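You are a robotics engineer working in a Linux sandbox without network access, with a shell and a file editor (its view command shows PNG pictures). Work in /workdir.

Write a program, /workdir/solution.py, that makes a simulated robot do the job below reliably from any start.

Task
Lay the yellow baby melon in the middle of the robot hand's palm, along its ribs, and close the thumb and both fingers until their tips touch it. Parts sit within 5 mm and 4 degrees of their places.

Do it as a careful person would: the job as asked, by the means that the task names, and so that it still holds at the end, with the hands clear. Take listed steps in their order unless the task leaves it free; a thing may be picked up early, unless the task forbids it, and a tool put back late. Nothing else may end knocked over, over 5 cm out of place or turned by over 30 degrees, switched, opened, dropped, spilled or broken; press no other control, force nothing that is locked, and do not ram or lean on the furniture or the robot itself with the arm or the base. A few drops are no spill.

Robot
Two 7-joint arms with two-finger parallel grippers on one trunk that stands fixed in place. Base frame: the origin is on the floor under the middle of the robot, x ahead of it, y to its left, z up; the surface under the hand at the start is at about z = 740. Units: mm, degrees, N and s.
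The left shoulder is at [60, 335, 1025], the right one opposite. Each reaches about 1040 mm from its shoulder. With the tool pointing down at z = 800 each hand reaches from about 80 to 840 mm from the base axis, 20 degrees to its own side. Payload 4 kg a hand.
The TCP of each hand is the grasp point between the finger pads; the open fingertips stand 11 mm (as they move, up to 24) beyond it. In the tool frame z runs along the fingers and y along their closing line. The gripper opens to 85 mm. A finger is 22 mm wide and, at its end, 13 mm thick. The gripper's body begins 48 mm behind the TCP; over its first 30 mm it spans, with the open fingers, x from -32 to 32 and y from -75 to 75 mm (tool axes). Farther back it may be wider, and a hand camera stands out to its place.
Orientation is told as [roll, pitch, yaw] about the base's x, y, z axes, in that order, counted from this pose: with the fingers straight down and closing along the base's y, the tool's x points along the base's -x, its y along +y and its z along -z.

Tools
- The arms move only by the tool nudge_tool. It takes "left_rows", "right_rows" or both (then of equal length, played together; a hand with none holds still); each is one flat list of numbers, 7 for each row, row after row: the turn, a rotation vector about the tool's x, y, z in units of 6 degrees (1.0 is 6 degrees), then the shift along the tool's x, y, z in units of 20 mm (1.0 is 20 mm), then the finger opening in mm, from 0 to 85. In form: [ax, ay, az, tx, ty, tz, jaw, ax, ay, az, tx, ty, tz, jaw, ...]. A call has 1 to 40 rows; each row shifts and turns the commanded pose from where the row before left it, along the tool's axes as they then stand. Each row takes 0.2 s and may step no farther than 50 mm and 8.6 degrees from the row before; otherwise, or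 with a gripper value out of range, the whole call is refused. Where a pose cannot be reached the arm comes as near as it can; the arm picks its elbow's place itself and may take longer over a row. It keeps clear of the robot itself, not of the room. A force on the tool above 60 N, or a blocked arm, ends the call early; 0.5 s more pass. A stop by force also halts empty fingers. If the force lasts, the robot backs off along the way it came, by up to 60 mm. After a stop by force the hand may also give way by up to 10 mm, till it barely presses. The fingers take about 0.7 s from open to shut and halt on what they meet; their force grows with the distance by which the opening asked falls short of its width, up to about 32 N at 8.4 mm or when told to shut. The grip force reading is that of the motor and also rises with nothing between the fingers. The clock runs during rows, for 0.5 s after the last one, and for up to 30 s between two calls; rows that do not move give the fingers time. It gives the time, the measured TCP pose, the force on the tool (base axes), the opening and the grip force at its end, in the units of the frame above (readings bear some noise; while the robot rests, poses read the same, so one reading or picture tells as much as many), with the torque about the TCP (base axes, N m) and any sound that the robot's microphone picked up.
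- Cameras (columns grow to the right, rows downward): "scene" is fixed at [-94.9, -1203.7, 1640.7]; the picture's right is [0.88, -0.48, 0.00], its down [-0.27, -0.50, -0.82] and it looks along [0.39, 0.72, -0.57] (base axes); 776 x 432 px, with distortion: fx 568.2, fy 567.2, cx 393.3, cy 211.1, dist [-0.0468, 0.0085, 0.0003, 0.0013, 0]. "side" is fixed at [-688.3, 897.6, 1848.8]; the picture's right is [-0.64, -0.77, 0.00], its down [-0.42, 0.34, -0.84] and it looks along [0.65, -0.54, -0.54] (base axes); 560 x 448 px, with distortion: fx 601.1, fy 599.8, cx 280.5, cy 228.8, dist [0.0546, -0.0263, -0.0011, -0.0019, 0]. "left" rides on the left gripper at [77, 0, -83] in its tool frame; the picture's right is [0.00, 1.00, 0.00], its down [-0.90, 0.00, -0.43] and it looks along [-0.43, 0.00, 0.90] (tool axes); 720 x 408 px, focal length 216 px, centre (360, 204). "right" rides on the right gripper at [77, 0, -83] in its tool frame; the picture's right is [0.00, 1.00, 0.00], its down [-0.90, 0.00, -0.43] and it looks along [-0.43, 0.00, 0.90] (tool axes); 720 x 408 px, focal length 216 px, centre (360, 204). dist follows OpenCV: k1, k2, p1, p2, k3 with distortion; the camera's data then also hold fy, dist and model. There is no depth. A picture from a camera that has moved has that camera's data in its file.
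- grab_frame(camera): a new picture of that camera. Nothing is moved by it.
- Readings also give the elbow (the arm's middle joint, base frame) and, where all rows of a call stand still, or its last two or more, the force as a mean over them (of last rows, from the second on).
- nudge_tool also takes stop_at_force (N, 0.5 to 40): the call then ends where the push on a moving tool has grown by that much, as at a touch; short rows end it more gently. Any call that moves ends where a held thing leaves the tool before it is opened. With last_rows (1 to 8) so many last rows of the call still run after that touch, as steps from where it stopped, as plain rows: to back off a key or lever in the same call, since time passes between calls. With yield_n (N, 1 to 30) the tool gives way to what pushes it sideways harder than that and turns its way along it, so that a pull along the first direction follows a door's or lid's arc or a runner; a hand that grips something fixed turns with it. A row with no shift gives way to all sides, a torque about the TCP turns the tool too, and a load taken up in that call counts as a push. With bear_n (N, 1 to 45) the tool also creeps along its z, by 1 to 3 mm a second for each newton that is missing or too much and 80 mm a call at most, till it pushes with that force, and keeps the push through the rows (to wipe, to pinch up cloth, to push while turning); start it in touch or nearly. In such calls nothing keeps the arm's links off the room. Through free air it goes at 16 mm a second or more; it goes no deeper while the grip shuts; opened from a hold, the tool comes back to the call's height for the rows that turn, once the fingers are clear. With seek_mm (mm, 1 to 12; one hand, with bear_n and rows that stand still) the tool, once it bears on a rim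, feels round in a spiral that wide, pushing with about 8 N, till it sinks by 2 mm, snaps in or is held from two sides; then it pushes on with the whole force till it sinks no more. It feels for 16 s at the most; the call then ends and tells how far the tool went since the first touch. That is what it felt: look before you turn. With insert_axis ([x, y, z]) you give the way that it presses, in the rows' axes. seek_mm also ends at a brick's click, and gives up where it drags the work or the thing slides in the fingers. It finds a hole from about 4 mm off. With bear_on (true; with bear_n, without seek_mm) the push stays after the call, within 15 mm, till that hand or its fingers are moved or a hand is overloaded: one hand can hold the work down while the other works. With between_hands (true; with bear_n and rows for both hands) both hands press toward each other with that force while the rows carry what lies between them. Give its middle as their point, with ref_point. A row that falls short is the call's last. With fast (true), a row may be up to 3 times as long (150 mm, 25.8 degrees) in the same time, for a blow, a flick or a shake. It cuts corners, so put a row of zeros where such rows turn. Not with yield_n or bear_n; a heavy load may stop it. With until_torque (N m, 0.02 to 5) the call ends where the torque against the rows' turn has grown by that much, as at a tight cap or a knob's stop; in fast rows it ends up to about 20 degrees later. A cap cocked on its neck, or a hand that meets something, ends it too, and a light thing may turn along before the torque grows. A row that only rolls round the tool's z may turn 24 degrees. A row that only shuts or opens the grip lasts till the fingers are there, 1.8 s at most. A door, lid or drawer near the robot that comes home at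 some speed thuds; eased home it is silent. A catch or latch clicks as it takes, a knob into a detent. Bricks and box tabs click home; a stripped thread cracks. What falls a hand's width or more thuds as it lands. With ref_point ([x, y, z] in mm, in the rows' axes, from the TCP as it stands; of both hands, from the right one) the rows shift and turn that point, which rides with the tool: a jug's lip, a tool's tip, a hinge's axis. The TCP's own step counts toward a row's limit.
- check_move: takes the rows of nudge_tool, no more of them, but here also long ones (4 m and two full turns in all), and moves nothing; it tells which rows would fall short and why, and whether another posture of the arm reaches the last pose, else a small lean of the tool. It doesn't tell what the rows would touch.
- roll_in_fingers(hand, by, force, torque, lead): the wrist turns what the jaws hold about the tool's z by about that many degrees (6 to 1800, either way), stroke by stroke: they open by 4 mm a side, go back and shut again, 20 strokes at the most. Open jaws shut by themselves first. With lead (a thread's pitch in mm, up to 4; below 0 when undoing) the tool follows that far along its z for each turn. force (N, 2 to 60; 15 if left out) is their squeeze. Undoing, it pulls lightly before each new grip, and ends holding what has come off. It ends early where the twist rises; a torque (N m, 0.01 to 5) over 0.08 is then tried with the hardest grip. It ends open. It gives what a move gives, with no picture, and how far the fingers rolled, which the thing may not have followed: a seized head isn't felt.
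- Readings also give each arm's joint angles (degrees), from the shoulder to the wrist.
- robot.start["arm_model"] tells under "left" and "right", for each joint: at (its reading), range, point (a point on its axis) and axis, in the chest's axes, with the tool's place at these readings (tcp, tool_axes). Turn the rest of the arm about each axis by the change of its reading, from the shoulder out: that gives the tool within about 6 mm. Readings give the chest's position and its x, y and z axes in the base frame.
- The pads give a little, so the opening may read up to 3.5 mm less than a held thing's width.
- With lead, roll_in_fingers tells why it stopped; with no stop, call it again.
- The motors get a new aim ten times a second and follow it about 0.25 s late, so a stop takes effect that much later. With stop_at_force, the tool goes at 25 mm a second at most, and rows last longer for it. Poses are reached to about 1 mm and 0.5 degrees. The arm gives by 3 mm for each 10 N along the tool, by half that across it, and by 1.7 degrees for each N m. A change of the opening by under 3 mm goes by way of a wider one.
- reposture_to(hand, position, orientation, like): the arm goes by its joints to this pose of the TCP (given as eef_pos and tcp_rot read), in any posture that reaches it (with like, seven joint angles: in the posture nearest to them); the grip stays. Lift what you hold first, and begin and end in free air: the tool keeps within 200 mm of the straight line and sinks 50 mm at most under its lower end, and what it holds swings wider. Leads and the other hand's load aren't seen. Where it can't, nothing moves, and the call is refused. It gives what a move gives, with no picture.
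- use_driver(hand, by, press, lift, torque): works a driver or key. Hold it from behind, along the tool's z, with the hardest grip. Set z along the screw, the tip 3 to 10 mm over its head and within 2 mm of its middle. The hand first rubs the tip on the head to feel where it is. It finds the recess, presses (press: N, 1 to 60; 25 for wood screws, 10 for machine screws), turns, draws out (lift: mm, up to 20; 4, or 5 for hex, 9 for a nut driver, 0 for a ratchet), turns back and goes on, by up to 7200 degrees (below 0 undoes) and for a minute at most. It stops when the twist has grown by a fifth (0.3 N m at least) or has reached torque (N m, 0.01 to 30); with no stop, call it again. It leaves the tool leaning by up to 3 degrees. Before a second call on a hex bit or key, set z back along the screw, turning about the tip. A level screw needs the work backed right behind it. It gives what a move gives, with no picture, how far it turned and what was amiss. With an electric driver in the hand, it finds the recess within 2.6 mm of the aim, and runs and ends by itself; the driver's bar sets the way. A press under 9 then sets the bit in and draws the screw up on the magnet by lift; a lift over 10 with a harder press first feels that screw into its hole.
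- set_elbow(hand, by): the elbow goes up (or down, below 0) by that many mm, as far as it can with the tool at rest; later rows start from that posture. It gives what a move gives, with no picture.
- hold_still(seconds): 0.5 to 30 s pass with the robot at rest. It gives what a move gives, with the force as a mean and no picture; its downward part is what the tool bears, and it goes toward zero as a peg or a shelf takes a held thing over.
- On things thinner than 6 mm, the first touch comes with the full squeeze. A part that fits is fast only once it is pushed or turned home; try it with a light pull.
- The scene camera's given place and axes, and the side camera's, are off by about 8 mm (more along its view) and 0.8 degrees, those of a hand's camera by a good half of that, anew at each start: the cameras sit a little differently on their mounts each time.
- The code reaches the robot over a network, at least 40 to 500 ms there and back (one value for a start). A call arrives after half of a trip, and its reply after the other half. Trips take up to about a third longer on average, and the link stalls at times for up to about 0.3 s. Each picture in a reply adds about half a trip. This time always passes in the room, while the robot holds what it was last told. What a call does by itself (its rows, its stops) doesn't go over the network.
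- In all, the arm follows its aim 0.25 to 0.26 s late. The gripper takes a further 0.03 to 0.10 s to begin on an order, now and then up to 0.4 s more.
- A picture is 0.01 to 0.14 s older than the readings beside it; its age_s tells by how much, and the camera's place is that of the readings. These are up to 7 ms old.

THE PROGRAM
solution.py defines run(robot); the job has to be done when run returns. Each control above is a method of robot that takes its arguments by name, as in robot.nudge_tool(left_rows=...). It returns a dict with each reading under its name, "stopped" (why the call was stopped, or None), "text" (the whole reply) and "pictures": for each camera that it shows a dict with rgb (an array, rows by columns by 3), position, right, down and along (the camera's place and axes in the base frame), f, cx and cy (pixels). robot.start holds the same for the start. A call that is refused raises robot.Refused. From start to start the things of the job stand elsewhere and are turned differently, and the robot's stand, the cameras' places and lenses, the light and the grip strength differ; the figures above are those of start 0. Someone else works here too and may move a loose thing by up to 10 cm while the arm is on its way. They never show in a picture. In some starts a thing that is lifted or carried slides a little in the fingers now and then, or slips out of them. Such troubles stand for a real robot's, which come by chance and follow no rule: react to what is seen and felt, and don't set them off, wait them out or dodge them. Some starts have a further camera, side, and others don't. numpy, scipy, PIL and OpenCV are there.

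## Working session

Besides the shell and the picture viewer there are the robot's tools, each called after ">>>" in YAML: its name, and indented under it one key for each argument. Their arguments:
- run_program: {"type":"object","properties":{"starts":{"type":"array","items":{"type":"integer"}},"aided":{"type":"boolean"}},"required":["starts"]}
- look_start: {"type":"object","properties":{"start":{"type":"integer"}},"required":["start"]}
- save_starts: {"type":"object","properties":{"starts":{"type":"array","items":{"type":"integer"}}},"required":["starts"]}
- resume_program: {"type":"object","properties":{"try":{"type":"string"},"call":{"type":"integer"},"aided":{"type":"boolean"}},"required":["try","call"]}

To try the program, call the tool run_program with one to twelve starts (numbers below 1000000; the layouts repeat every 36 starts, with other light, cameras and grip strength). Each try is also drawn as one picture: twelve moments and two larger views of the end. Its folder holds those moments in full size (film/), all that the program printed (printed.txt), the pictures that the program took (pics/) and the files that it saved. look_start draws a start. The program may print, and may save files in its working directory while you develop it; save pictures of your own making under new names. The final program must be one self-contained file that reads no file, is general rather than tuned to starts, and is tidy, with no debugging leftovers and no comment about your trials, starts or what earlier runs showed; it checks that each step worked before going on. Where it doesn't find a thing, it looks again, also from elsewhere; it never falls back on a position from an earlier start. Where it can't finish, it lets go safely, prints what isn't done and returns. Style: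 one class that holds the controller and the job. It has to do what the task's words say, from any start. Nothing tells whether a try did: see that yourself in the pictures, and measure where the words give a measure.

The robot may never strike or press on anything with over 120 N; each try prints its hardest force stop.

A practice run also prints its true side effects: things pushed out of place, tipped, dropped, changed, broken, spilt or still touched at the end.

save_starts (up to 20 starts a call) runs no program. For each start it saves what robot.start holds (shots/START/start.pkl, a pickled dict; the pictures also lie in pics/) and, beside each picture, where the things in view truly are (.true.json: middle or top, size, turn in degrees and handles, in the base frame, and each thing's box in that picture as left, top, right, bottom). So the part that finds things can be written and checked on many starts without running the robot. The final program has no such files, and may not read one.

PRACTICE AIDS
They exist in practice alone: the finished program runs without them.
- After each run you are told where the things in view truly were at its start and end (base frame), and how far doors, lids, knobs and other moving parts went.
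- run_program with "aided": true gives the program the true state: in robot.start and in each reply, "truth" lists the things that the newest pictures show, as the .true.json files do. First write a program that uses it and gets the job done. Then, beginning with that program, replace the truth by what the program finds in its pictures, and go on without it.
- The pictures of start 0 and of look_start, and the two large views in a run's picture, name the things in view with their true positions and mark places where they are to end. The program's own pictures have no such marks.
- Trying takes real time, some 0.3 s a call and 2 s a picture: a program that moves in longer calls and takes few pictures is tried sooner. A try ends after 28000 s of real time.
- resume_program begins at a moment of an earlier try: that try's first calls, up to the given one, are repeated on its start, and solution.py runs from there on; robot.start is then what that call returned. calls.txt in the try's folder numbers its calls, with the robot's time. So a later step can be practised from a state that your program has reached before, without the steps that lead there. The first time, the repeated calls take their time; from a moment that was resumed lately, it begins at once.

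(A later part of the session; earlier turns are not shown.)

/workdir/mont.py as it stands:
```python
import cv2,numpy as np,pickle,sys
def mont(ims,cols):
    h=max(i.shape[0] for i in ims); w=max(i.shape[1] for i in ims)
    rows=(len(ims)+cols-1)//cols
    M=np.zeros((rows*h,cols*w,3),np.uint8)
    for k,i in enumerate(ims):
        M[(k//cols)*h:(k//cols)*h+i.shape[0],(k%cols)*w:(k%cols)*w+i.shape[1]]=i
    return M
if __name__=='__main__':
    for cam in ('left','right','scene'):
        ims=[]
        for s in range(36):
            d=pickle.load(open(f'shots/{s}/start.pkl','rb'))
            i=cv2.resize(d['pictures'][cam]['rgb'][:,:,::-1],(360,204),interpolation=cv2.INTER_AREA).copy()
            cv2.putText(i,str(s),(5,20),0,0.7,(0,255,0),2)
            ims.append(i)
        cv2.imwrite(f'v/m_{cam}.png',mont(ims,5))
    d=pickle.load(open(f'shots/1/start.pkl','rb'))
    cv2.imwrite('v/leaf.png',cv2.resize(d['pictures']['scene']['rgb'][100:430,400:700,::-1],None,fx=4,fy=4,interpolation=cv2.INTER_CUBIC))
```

View /workdir/v/m_left.png

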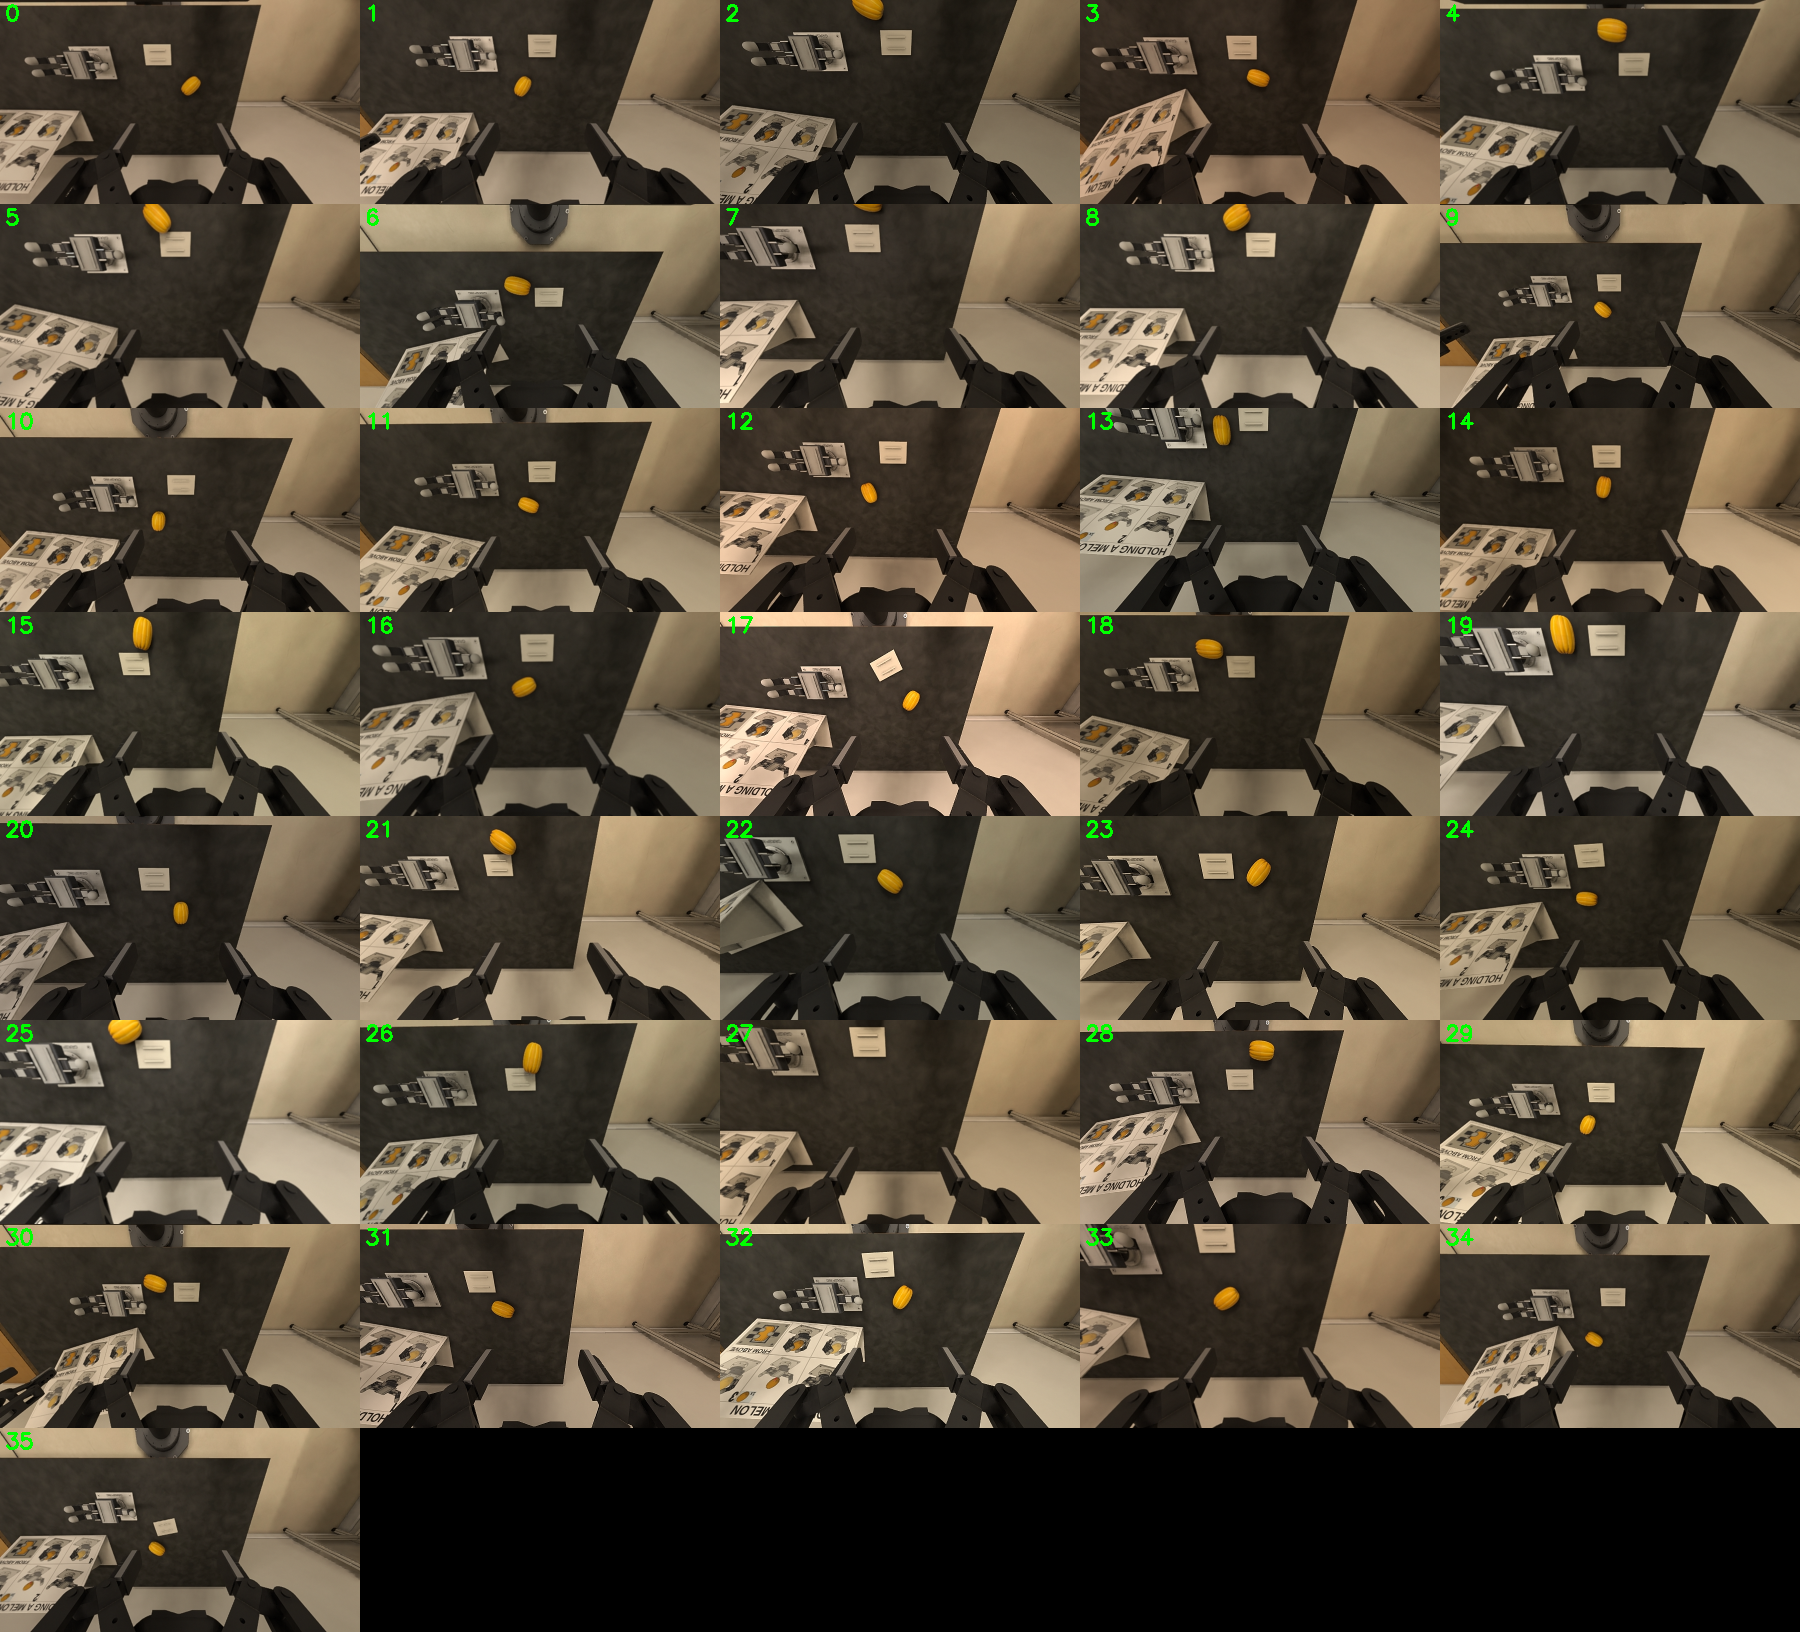

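View /workdir/v/leaf.png

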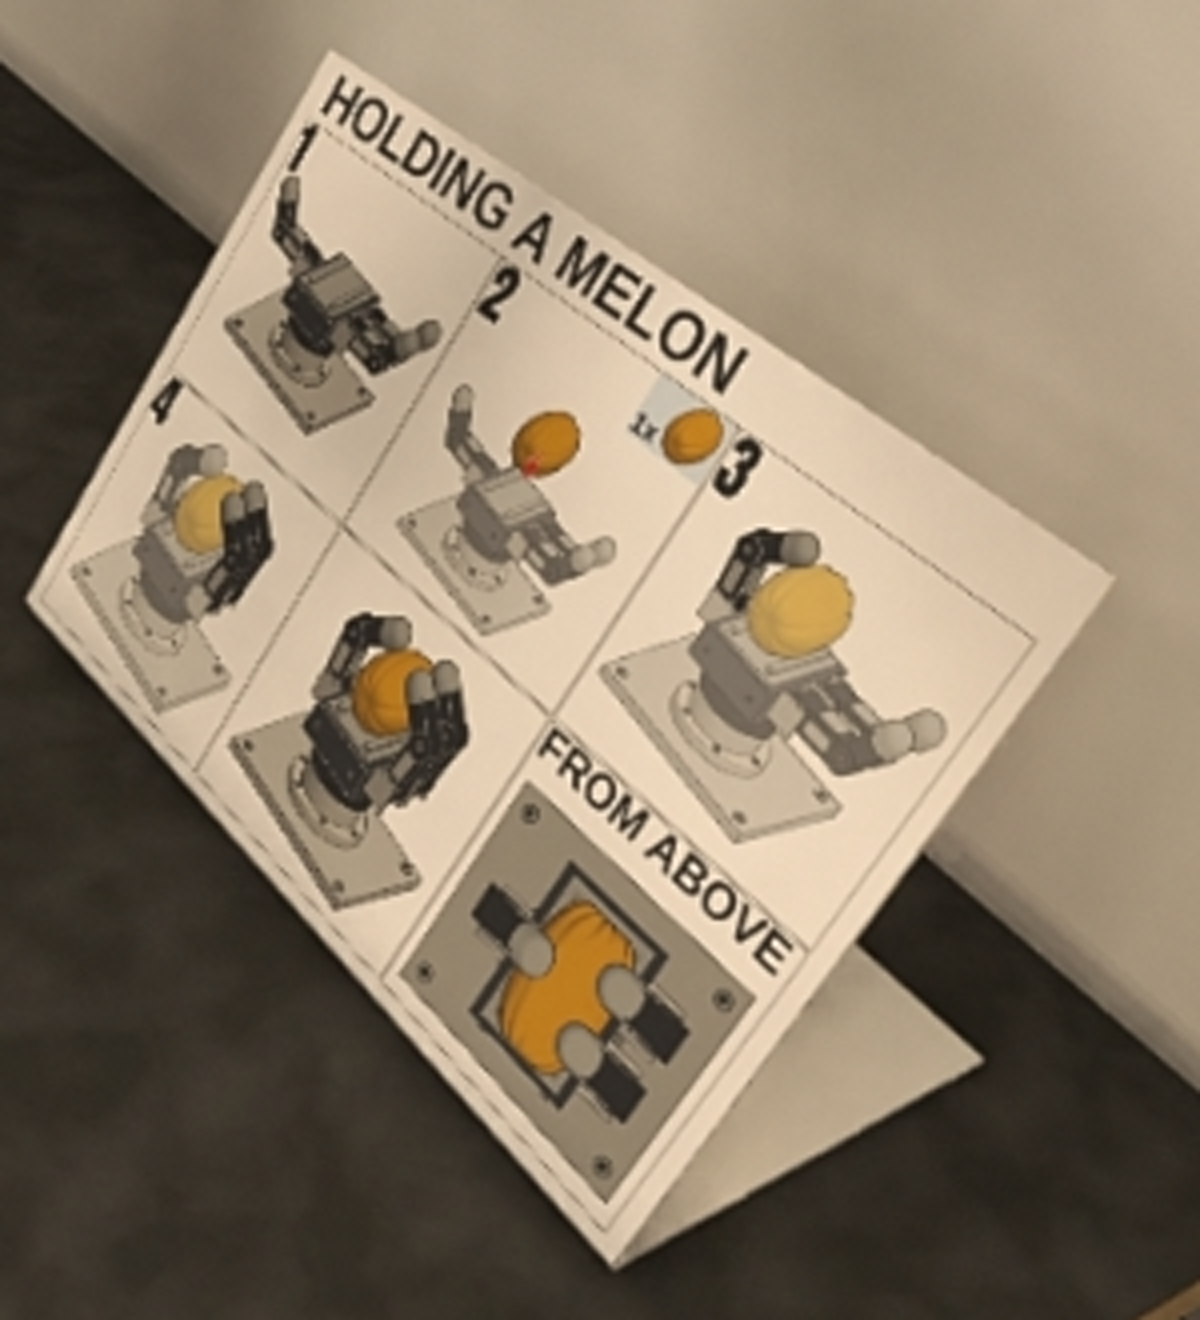

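```bash
cd /workdir; cat > lib.py <<'E'
import numpy as np, cv2, pickle, json
from scipy.spatial.transform import Rotation as Rot
R0=np.diag([-1.,1.,-1.])
def rpy(r,p,y): return Rot.from_euler('xyz',[r,p,y],degrees=True).as_matrix()@R0
class Base:
    def __init__(s,robot):
        s.robot=robot; s.last=robot.start; s.n=0
        s.jaw={'left':85.,'right':85.}
        s.cmd={h:s.pose(h) for h in ('left','right')}
    def pose(s,h):
        return np.array(s.last[h+'_eef_pos'],float), rpy(*s.last[h+'_tcp_rot'])
    def rows(s,h,way,step=40.,turn=8.,jaw=None,start=None):
        p,R=start or s.cmd[h]; out=[]
        j=s.jaw[h] if jaw is None else jaw
        for q,Q in way:
            q=np.array(q,float)
            v=Rot.from_matrix(R.T@Q).as_rotvec(degrees=True)
            n=int(max(1,np.ceil(np.linalg.norm(q-p)/step),np.ceil(np.linalg.norm(v)/turn)))
            d=(q-p)/n; dR=Rot.from_rotvec(v/n,degrees=True).as_matrix()
            for i in range(n):
                out.append([*(v/n/6),*(R.T@d/20),j]); R=R@dR
            p=q
        return out,(p,R)
    def go(s,h,way,step=40.,turn=8.,jaw=None,still=0,**k):
        rows,end=s.rows(h,way,step,turn,jaw)
        if jaw is not None: s.jaw[h]=jaw
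        rows+= [[0]*6+[s.jaw[h]]]*still
        while rows:
            part,rows=rows[:40],rows[40:]
            s.last=s.robot.nudge_tool(**{h+'_rows':[float(x) for r in part for x in r]},**k)
            if s.last['stopped']: break
        s.cmd[h]=end if not s.last['stopped'] else s.pose(h)
        p,R=s.pose(h)
        print(h,'t',s.last['time'],'err',np.round(p-end[0],1),np.round(Rot.from_matrix(R@end[1].T).as_rotvec(degrees=True),2),'p',p,'F',s.last[h+'_contact_force'],'T',s.last[h+'_torque'],'open',s.last[h+'_opening'],s.last[h+'_finger_force'],'stop',s.last['stopped'],list(s.last.get('pictures',{})))
        return s.last
    def snap(s,cam,name=None):
        r=s.robot.grab_frame(camera=cam)
        s.n+=1
        pic=dict(r['pictures'][cam]); pic['truth']=r.get('truth')
        pic['read']={k:v for k,v in s.last.items() if k not in('pictures','truth')}
        pickle.dump(pic,open(f'{name or "p%02d"%s.n}.pkl','wb'))
        return pic
    def truth(s,r=None):
        t=(r or s.last).get('truth')
        if isinstance(t,dict): t=t['things']
        return {x['name']:x for x in t or []}
E
cat lib.py > solution.py; cat >> solution.py <<'E'
def run(robot):
    b=Base(robot)
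    print(robot.start['truth'])
    C=np.array([370,-120,820.])
    h='right'
    def view(c,R):
        return c-R@np.array([77,0,-83.]),R
    r=b.go(h,[((420,-120,1000),rpy(0,0,0))])
    print(r['text']); print(r.keys())
    p=b.snap(h); print(p['truth'])
    for (ro,pi,ya,d) in [(0,25,0,260),(0,0,0,200),(0,-25,0,220),(0,-40,0,220),(0,-15,45,220),(0,-15,90,240),(0,0,0,260),(0,-15,-45,220),(0,-15,-90,240)]:
        R=rpy(ro,pi,ya)
        al=R@np.array([-.43,0,.9])
        p,R=view(C-al*d,R)
        print(p)
        b.go(h,[(p,R)])
        b.snap(h)
    b.go(h,[((420,-120,1050),rpy(0,0,0))])
E
```

```text
(no output)
```

>>> run_program:
  starts: [0]
  aided: true

```text
start 0: the program ran to its end; ended at 28 s after 21 calls; force stops 0; side effects: none; picture: runs/004_start0/film.png
truly, at the start (base frame, mm): baby melon middle [455.0, 258.0, 767.0], turned -44.0 degrees; robot back finger middle [387.0, -200.0, 826.0], turned to -0.0 degrees (shut 0.0, open 96.0); robot thumb middle [370.0, -40.0, 826.0], turned to -0.0 degrees (shut 0.0, open 96.0); robot front finger middle [352.0, -200.0, 826.0], turned to -0.0 degrees (shut 0.0, open 96.0); melon rest middle [340.0, 130.0, 744.0], turned -90.0 degrees
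truly, at the end (base frame, mm): baby melon middle [455.0, 258.0, 767.0], turned -44.0 degrees; robot back finger middle [387.0, -200.0, 826.0], turned to -0.0 degrees (shut 0.0, open 96.0); robot thumb middle [370.0, -40.0, 826.0], turned to -0.0 degrees (shut 0.0, open 96.0); robot front finger middle [352.0, -200.0, 826.0], turned to -0.0 degrees (shut 0.0, open 96.0); melon rest middle [340.0, 130.0, 744.0], turned -90.0 degrees
truly, parts that move: robot back finger turns from 0 (shut) to 96 (open) degrees: -0 at the start, -0 to -0 on the way, -0 at the end; robot thumb turns from 0 (shut) to 96 (open) degrees: -0 at the start, -0 to -0 on the way, -0 at the end; robot front finger turns from 0 (shut) to 96 (open) degrees: -0 at the start, -0 to -0 on the way, -0 at the end
], 'yaw': -44.0, 'tilt': 1, 'foot_top_z': [739.0, 794.0]}, {'name': 'robot back finger', 'centre': [387.0, -200.0, 826.0], 'moves': 'turns', 'axis': [-1.0, 0.0, 0.0], 'pivot': [387.0, -166.0, 816.0], 'now': -0.0, 'shut_open': [0.0, 96.0]}, {'name': 'robot thumb', 'centre': [370.0, -40.0, 826.0], 'moves': 'turns', 'axis': [1.0, 0.0, 0.0], 'pivot': [370.0, -74.0, 816.0], 'now': -0.0, 'shut_open': [0.0, 96.0]}, {'name': 'robot front finger', 'centre': [352.0, -200.0, 826.0], 'moves': 'turns', 'axis': [-1.0, 0.0, 0.0], 'pivot': [352.0, -166.0, 816.0], 'now': -0.0, 'shut_open': [0.0, 96.0]}, {'name': 'melon rest', 'centre': [340.0, 130.0, 744.0], 'size': [100.0, 72.0, 9.0], 'yaw': -90.0, 'tilt': 0, 'foot_top_z': [740.0, 749.0]}]
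[ 402.27584653 -120.          971.55959135]
right t 3.3 err [-0.5  0.8  0.7] [ 0.  0. -0.] p [ 401.8 -119.2  972.3] F [-0.2, -0.7, -0.4] T [-0.02, -0.03, 0.01] open 85.3 0.1 stop None []
[ 361. -120.  917.]
right t 5.2 err [-0.4  0.  -0.6] [-0.1  0.1 -0.1] p [ 360.6 -120.   916.4] F [0.4, 0.3, -0.5] T [0.0, 0.01, -0.01] open 85.3 0.1 stop None []
[ 305.44788285 -120.          916.7873141 ]
right t 7.4 err [ 1.2 -0.8  0.5] [ 0.09 -0.3   0.04] p [ 306.6 -120.8  917.3] F [0.1, -0.6, -0.8] T [0.0, 0.01, -0.02] open 85.3 0.0 stop None []
[ 282.59704269 -120.          896.78204903]
right t 9.8 err [ 1.4 -1.   0. ] [0.15 0.2  0.03] p [ 284.  -121.   896.8] F [0.6, 0.7, 0.3] T [0.05, 0.02, -0.01] open 85.3 0.0 stop None []
[ 336.93251573 -153.06748427  926.52625483]
right t 14.2 err [0.3 0.3 0.3] [0.27 0.41 0.23] p [ 337.2 -152.8  926.8] F [0.3, -0.1, -1.4] T [0.0, -0.01, -0.01] open 85.3 0.1 stop None []
[ 370.         -179.73018965  941.68707591]
right t 16.5 err [-0.3  0.9  0. ] [0.2  0.19 0.45] p [ 369.7 -178.8  941.7] F [-0.3, 0.2, 0.8] T [0.0, 0.02, -0.02] open 85.3 0.1 stop None []
[ 335.2 -120.   971. ]
right t 20.1 err [0.5 1.1 0.1] [-0.1 -0.   0.1] p [ 335.7 -118.9  971.1] F [-0.3, 0.2, -0.1] T [-0.02, 0.01, 0.0] open 85.3 0.0 stop None []
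[336.93251573 -86.93251573 926.52625483]
right t 22.4 err [-0.   0.8  1.1] [-0.14 -0.28 -0.17] p [336.9 -86.1 927.6] F [-0.5, 0.2, 0.2] T [0.01, 0.0, 0.04] open 85.3 0.1 stop None []
[370.         -60.26981035 941.68707591]
right t 24.8 err [-0.6  0.5 -0.1] [ 0. -0.  0.] p [369.4 -59.8 941.6] F [-0.8, 0.3, 0.5] T [-0.05, 0.02, -0.01] open 85.3 0.1 stop None []
right t 28.3 err [ 0.2 -0.5  0.4] [ 0.1  0.2 -0. ] p [ 420.2 -120.5 1050.4] F [0.1, 0.7, -0.1] T [0.0, 0.01, 0.0] open 85.3 0.0 stop None []
```

```bash
cd /workdir; ls runs/004_start0 runs/004_start0/pics; head -c 3000 runs/004_start0/printed.txt; cat runs/004_start0/calls.txt | cut -c1-200; python3 -c "
import cv2,pickle,glob
from mont import mont
ims=[pickle.load(open(f,'rb'))['rgb'][:,:,::-1] for f in sorted(glob.glob('runs/004_start0/p*.pkl'))]
cv2.imwrite('v/a.png',mont(ims,2))
"
```

```text
runs/004_start0:
calls.txt
film
film.png
p01.pkl
p02.pkl
p03.pkl
p04.pkl
p05.pkl
p06.pkl
p07.pkl
p08.pkl
p09.pkl
p10.pkl
pics
printed.txt
solution.py

runs/004_start0/pics:
000_left.json
000_left.png
000_right.json
000_right.png
000_scene.json
000_scene.png
000_side.json
000_side.png
002_right.json
002_right.png
004_right.json
004_right.png
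007_right.json
007_right.png
009_right.json
009_right.png
011_right.json
011_right.png
014_right.json
014_right.png
016_right.json
016_right.png
019_right.json
019_right.png
021_right.json
021_right.png
023_right.json
023_right.png
[{'name': 'baby melon', 'centre': [455.0, 258.0, 767.0], 'size': [79.0, 54.0, 54.0], 'yaw': -44.0, 'tilt': 1, 'foot_top_z': [739.0, 794.0]}, {'name': 'robot back finger', 'centre': [387.0, -200.0, 826.0], 'moves': 'turns', 'axis': [-1.0, 0.0, 0.0], 'pivot': [387.0, -166.0, 816.0], 'now': -0.0, 'shut_open': [0.0, 96.0]}, {'name': 'robot thumb', 'centre': [370.0, -40.0, 826.0], 'moves': 'turns', 'axis': [1.0, 0.0, 0.0], 'pivot': [370.0, -74.0, 816.0], 'now': -0.0, 'shut_open': [0.0, 96.0]}, {'name': 'robot front finger', 'centre': [352.0, -200.0, 826.0], 'moves': 'turns', 'axis': [-1.0, 0.0, 0.0], 'pivot': [352.0, -166.0, 816.0], 'now': -0.0, 'shut_open': [0.0, 96.0]}, {'name': 'melon rest', 'centre': [340.0, 130.0, 744.0], 'size': [100.0, 72.0, 9.0], 'yaw': -90.0, 'tilt': 0, 'foot_top_z': [740.0, 749.0]}]
right t 1.4 err [-0.7 -0.1 -0.9] [-0.1  0.  -0.1] p [ 419.3 -120.1  999.1] F [-0.2, 0.7, 0.1] T [-0.03, -0.01, 0.01] open 85.3 0.0 stop None []
time: 1.4
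left_eef_pos: [409.0, 209.6, 1103.2]
left_tcp_rot: [0.0, 0.0, 0.0]
left_contact_force: [-0.2, 0.4, -0.2]
left_torque: [0.02, -0.01, -0.01]
left_opening: 85.4
left_finger_force: 0.1
left_joint angles: [1.9, 8.7, -20.1, 87.0, 3.0, 84.8, 157.9]
left_elbow: [120.9, 334.3, 1442.9]
right_eef_pos: [419.3, -120.1, 999.1]
right_tcp_rot: [-0.1, 0.0, -0.1]
right_contact_force: [-0.2, 0.7, 0.1]
right_torque: [-0.03, -0.01, 0.01]
right_opening: 85.3
right_finger_force: 0.0
right_joint angles: [6.6, 20.5, -32.5, 93.9, 11.7, 69.1, 138.3]
right_elbow: [205.1, -319.8, 1420.0]
right joints allow a turn about the tool's z of: [360.0, -90.0]
chest position: [-0.2, 0.0, 1024.8]
chest axes: [[1.0, 0.0, 0.0001], [0.0, 1.0, 0.0], [-0.0001, 0.0, 1.0]]
dict_keys(['stopped', 'text', 'time', 'left_eef_pos', 'left_tcp_rot', 'left_contact_force', 'left_torque', 'left_opening', 'left_finger_force', 'left_joint angles', 'left_elbow', 'right_eef_pos', 'right_tcp_rot', 'right_contact_force', 'right_torque', 'right_opening', 'right_finger_force', 'right_joint angles', 'right_elbow', "right joints allow a turn about the tool's z of", 'chest position', 'chest axes', 'truth', 'pictures'])
[{'name': 'baby melon', 'centre': [455.0, 258.0, 767.0], 'size': [79.0, 54.0, 54.0], 'yaw': -44.0, 'tilt': 1, 'foot_top_z': [739.0, 794.0]}, {'name': 'robot back finger', 'centre': [387.0, -200.0, 826.0], 'moves': 'turns', 'axis': [-1.0, 0.0, 0.0], 'pivot': [387.0, -166.0, 816.0], 'now': -0.0, 'shut_open': [0.0, 96.0]}, {'name': 'robot thumb', 'centre': [370.0, -40.0, 826.0], 'moves': 'turns', 'axis': [1.0, 0.0, 0.0], 'pivot': [370.0, -74.0, 816.0], 'now': -0.0, 'shut_open': [0.0, 96.0]}, {'name': 'robot front finger', 'centre': [352.0, -200.0, 826.0], 'moves': 'turns', 'axis': [-1.0, 0.0, 0.0], 'pivot': [352.0, -166.0, 816.0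], 'now': -0.0, 'shut_open': [0.0, 96.0]}, {'name': 'melon rest', 'centre': [340.0, 130.0, 744.0], 'size': [100.0, 72.0, 9.0], 'yaw': -90.0, 'tilt': 0, 'foot_top_z': [740.0, 749.0]}]
[ 402.27584653 -120.          971.55959135]
1 1.4 s nudge_tool
2 1.6 s grab_frame
3 3.3 s nudge_tool
4 3.6 s grab_frame
5 5.2 s nudge_tool
6 5.5 s grab_frame
7 7.4 s nudge_tool
8 7.6 s grab_frame
9 9.8 s nudge_tool
10 10.1 s grab_frame
11 14.2 s nudge_tool
12 14.4 s grab_frame
13 16.5 s nudge_tool
14 16.8 s grab_frame
15 20.1 s nudge_tool
16 20.4 s grab_frame
17 22.4 s nudge_tool
18 22.7 s grab_frame
19 24.8 s nudge_tool
20 25.1 s grab_frame
21 28.3 s nudge_tool
```

View /workdir/v/a.png

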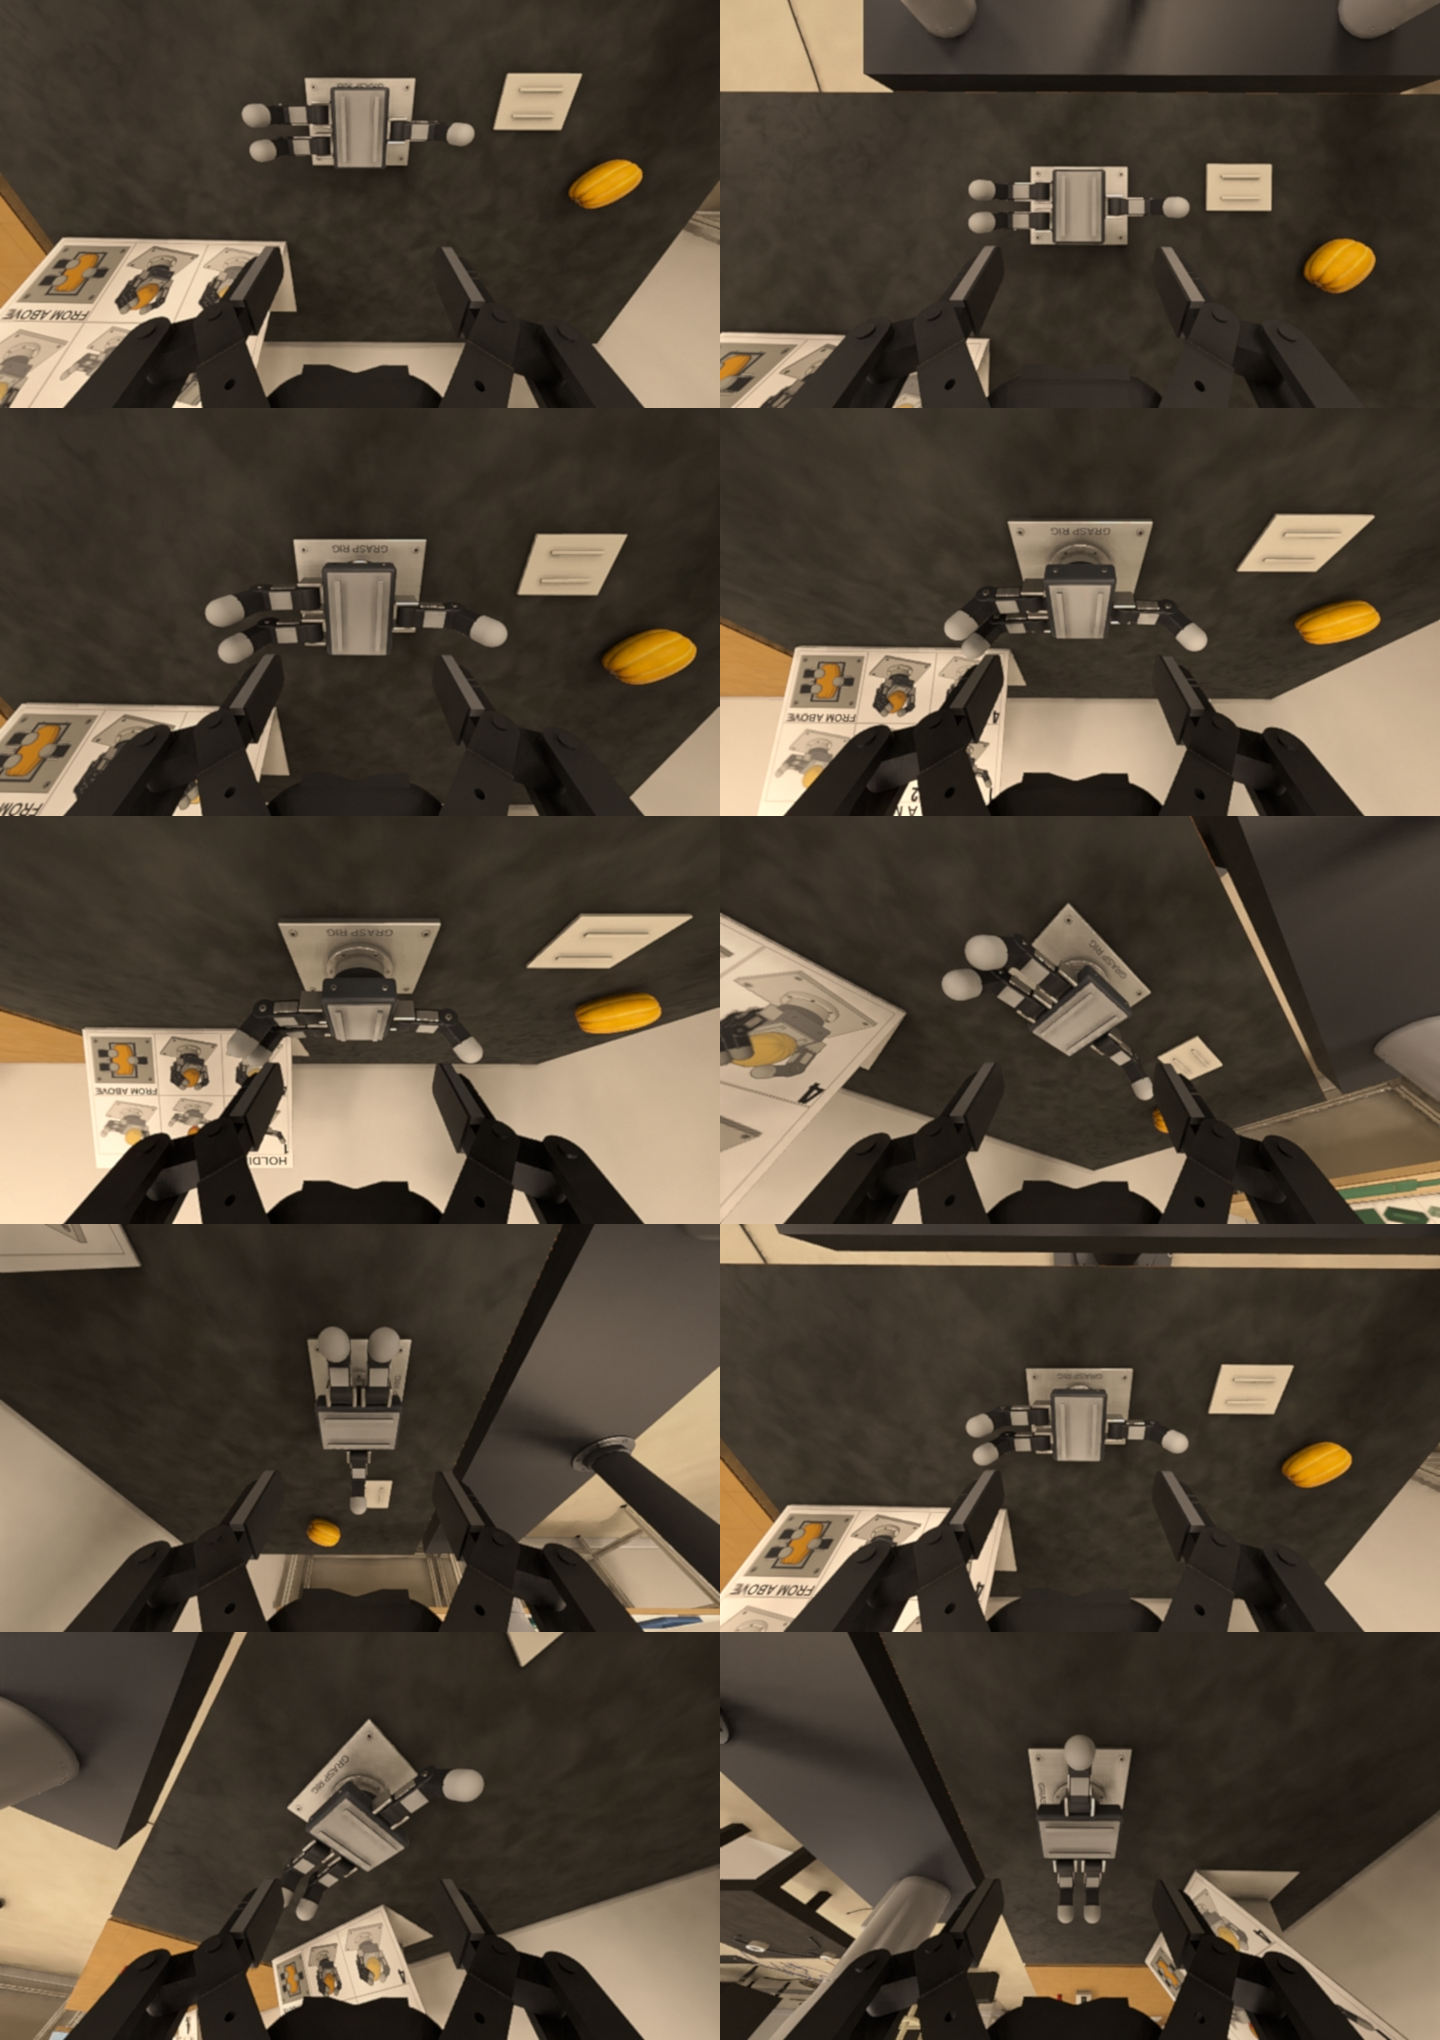

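```bash
cd /workdir; cat > zoom.py <<'E'
import cv2,pickle,numpy as np,sys
def zoom(rgb,x0,y0,x1,y1,k=5,grid=True,gamma=0.7):
    im=cv2.resize(rgb[y0:y1,x0:x1,::-1],None,fx=k,fy=k,interpolation=cv2.INTER_CUBIC)
    im=(255*(im/255.)**gamma).astype(np.uint8).copy()
    if grid:
        for x in range((x0//10+1)*10,x1,10):
            X=int((x-x0+.5)*k); cv2.line(im,(X,0),(X,8),(0,255,0),1)
            if x%20==0: cv2.putText(im,str(x),(X-12,20),0,0.4,(0,255,0),1)
        for y in range((y0//10+1)*10,y1,10):
            Y=int((y-y0+.5)*k); cv2.line(im,(0,Y),(8,Y),(0,255,0),1); cv2.putText(im,str(y),(10,Y+4),0,0.4,(0,255,0),1)
    return im
E
python3 -c "
from zoom import *
from mont import mont
L=lambda n:pickle.load(open('runs/004_start0/p%02d.pkl'%n,'rb'))['rgb']
cv2.imwrite('v/a.png',mont([zoom(L(3),200,110,520,270),zoom(L(4),210,100,530,260)],1))
cv2.imwrite('v/b.png',mont([zoom(L(5),200,90,520,260),zoom(L(2),230,150,550,260)],1))
cv2.imwrite('v/c.png',mont([zoom(L(6),210,80,450,290,4),zoom(L(9),260,80,500,290,4)],2))
"
```

```text
(no output)
```

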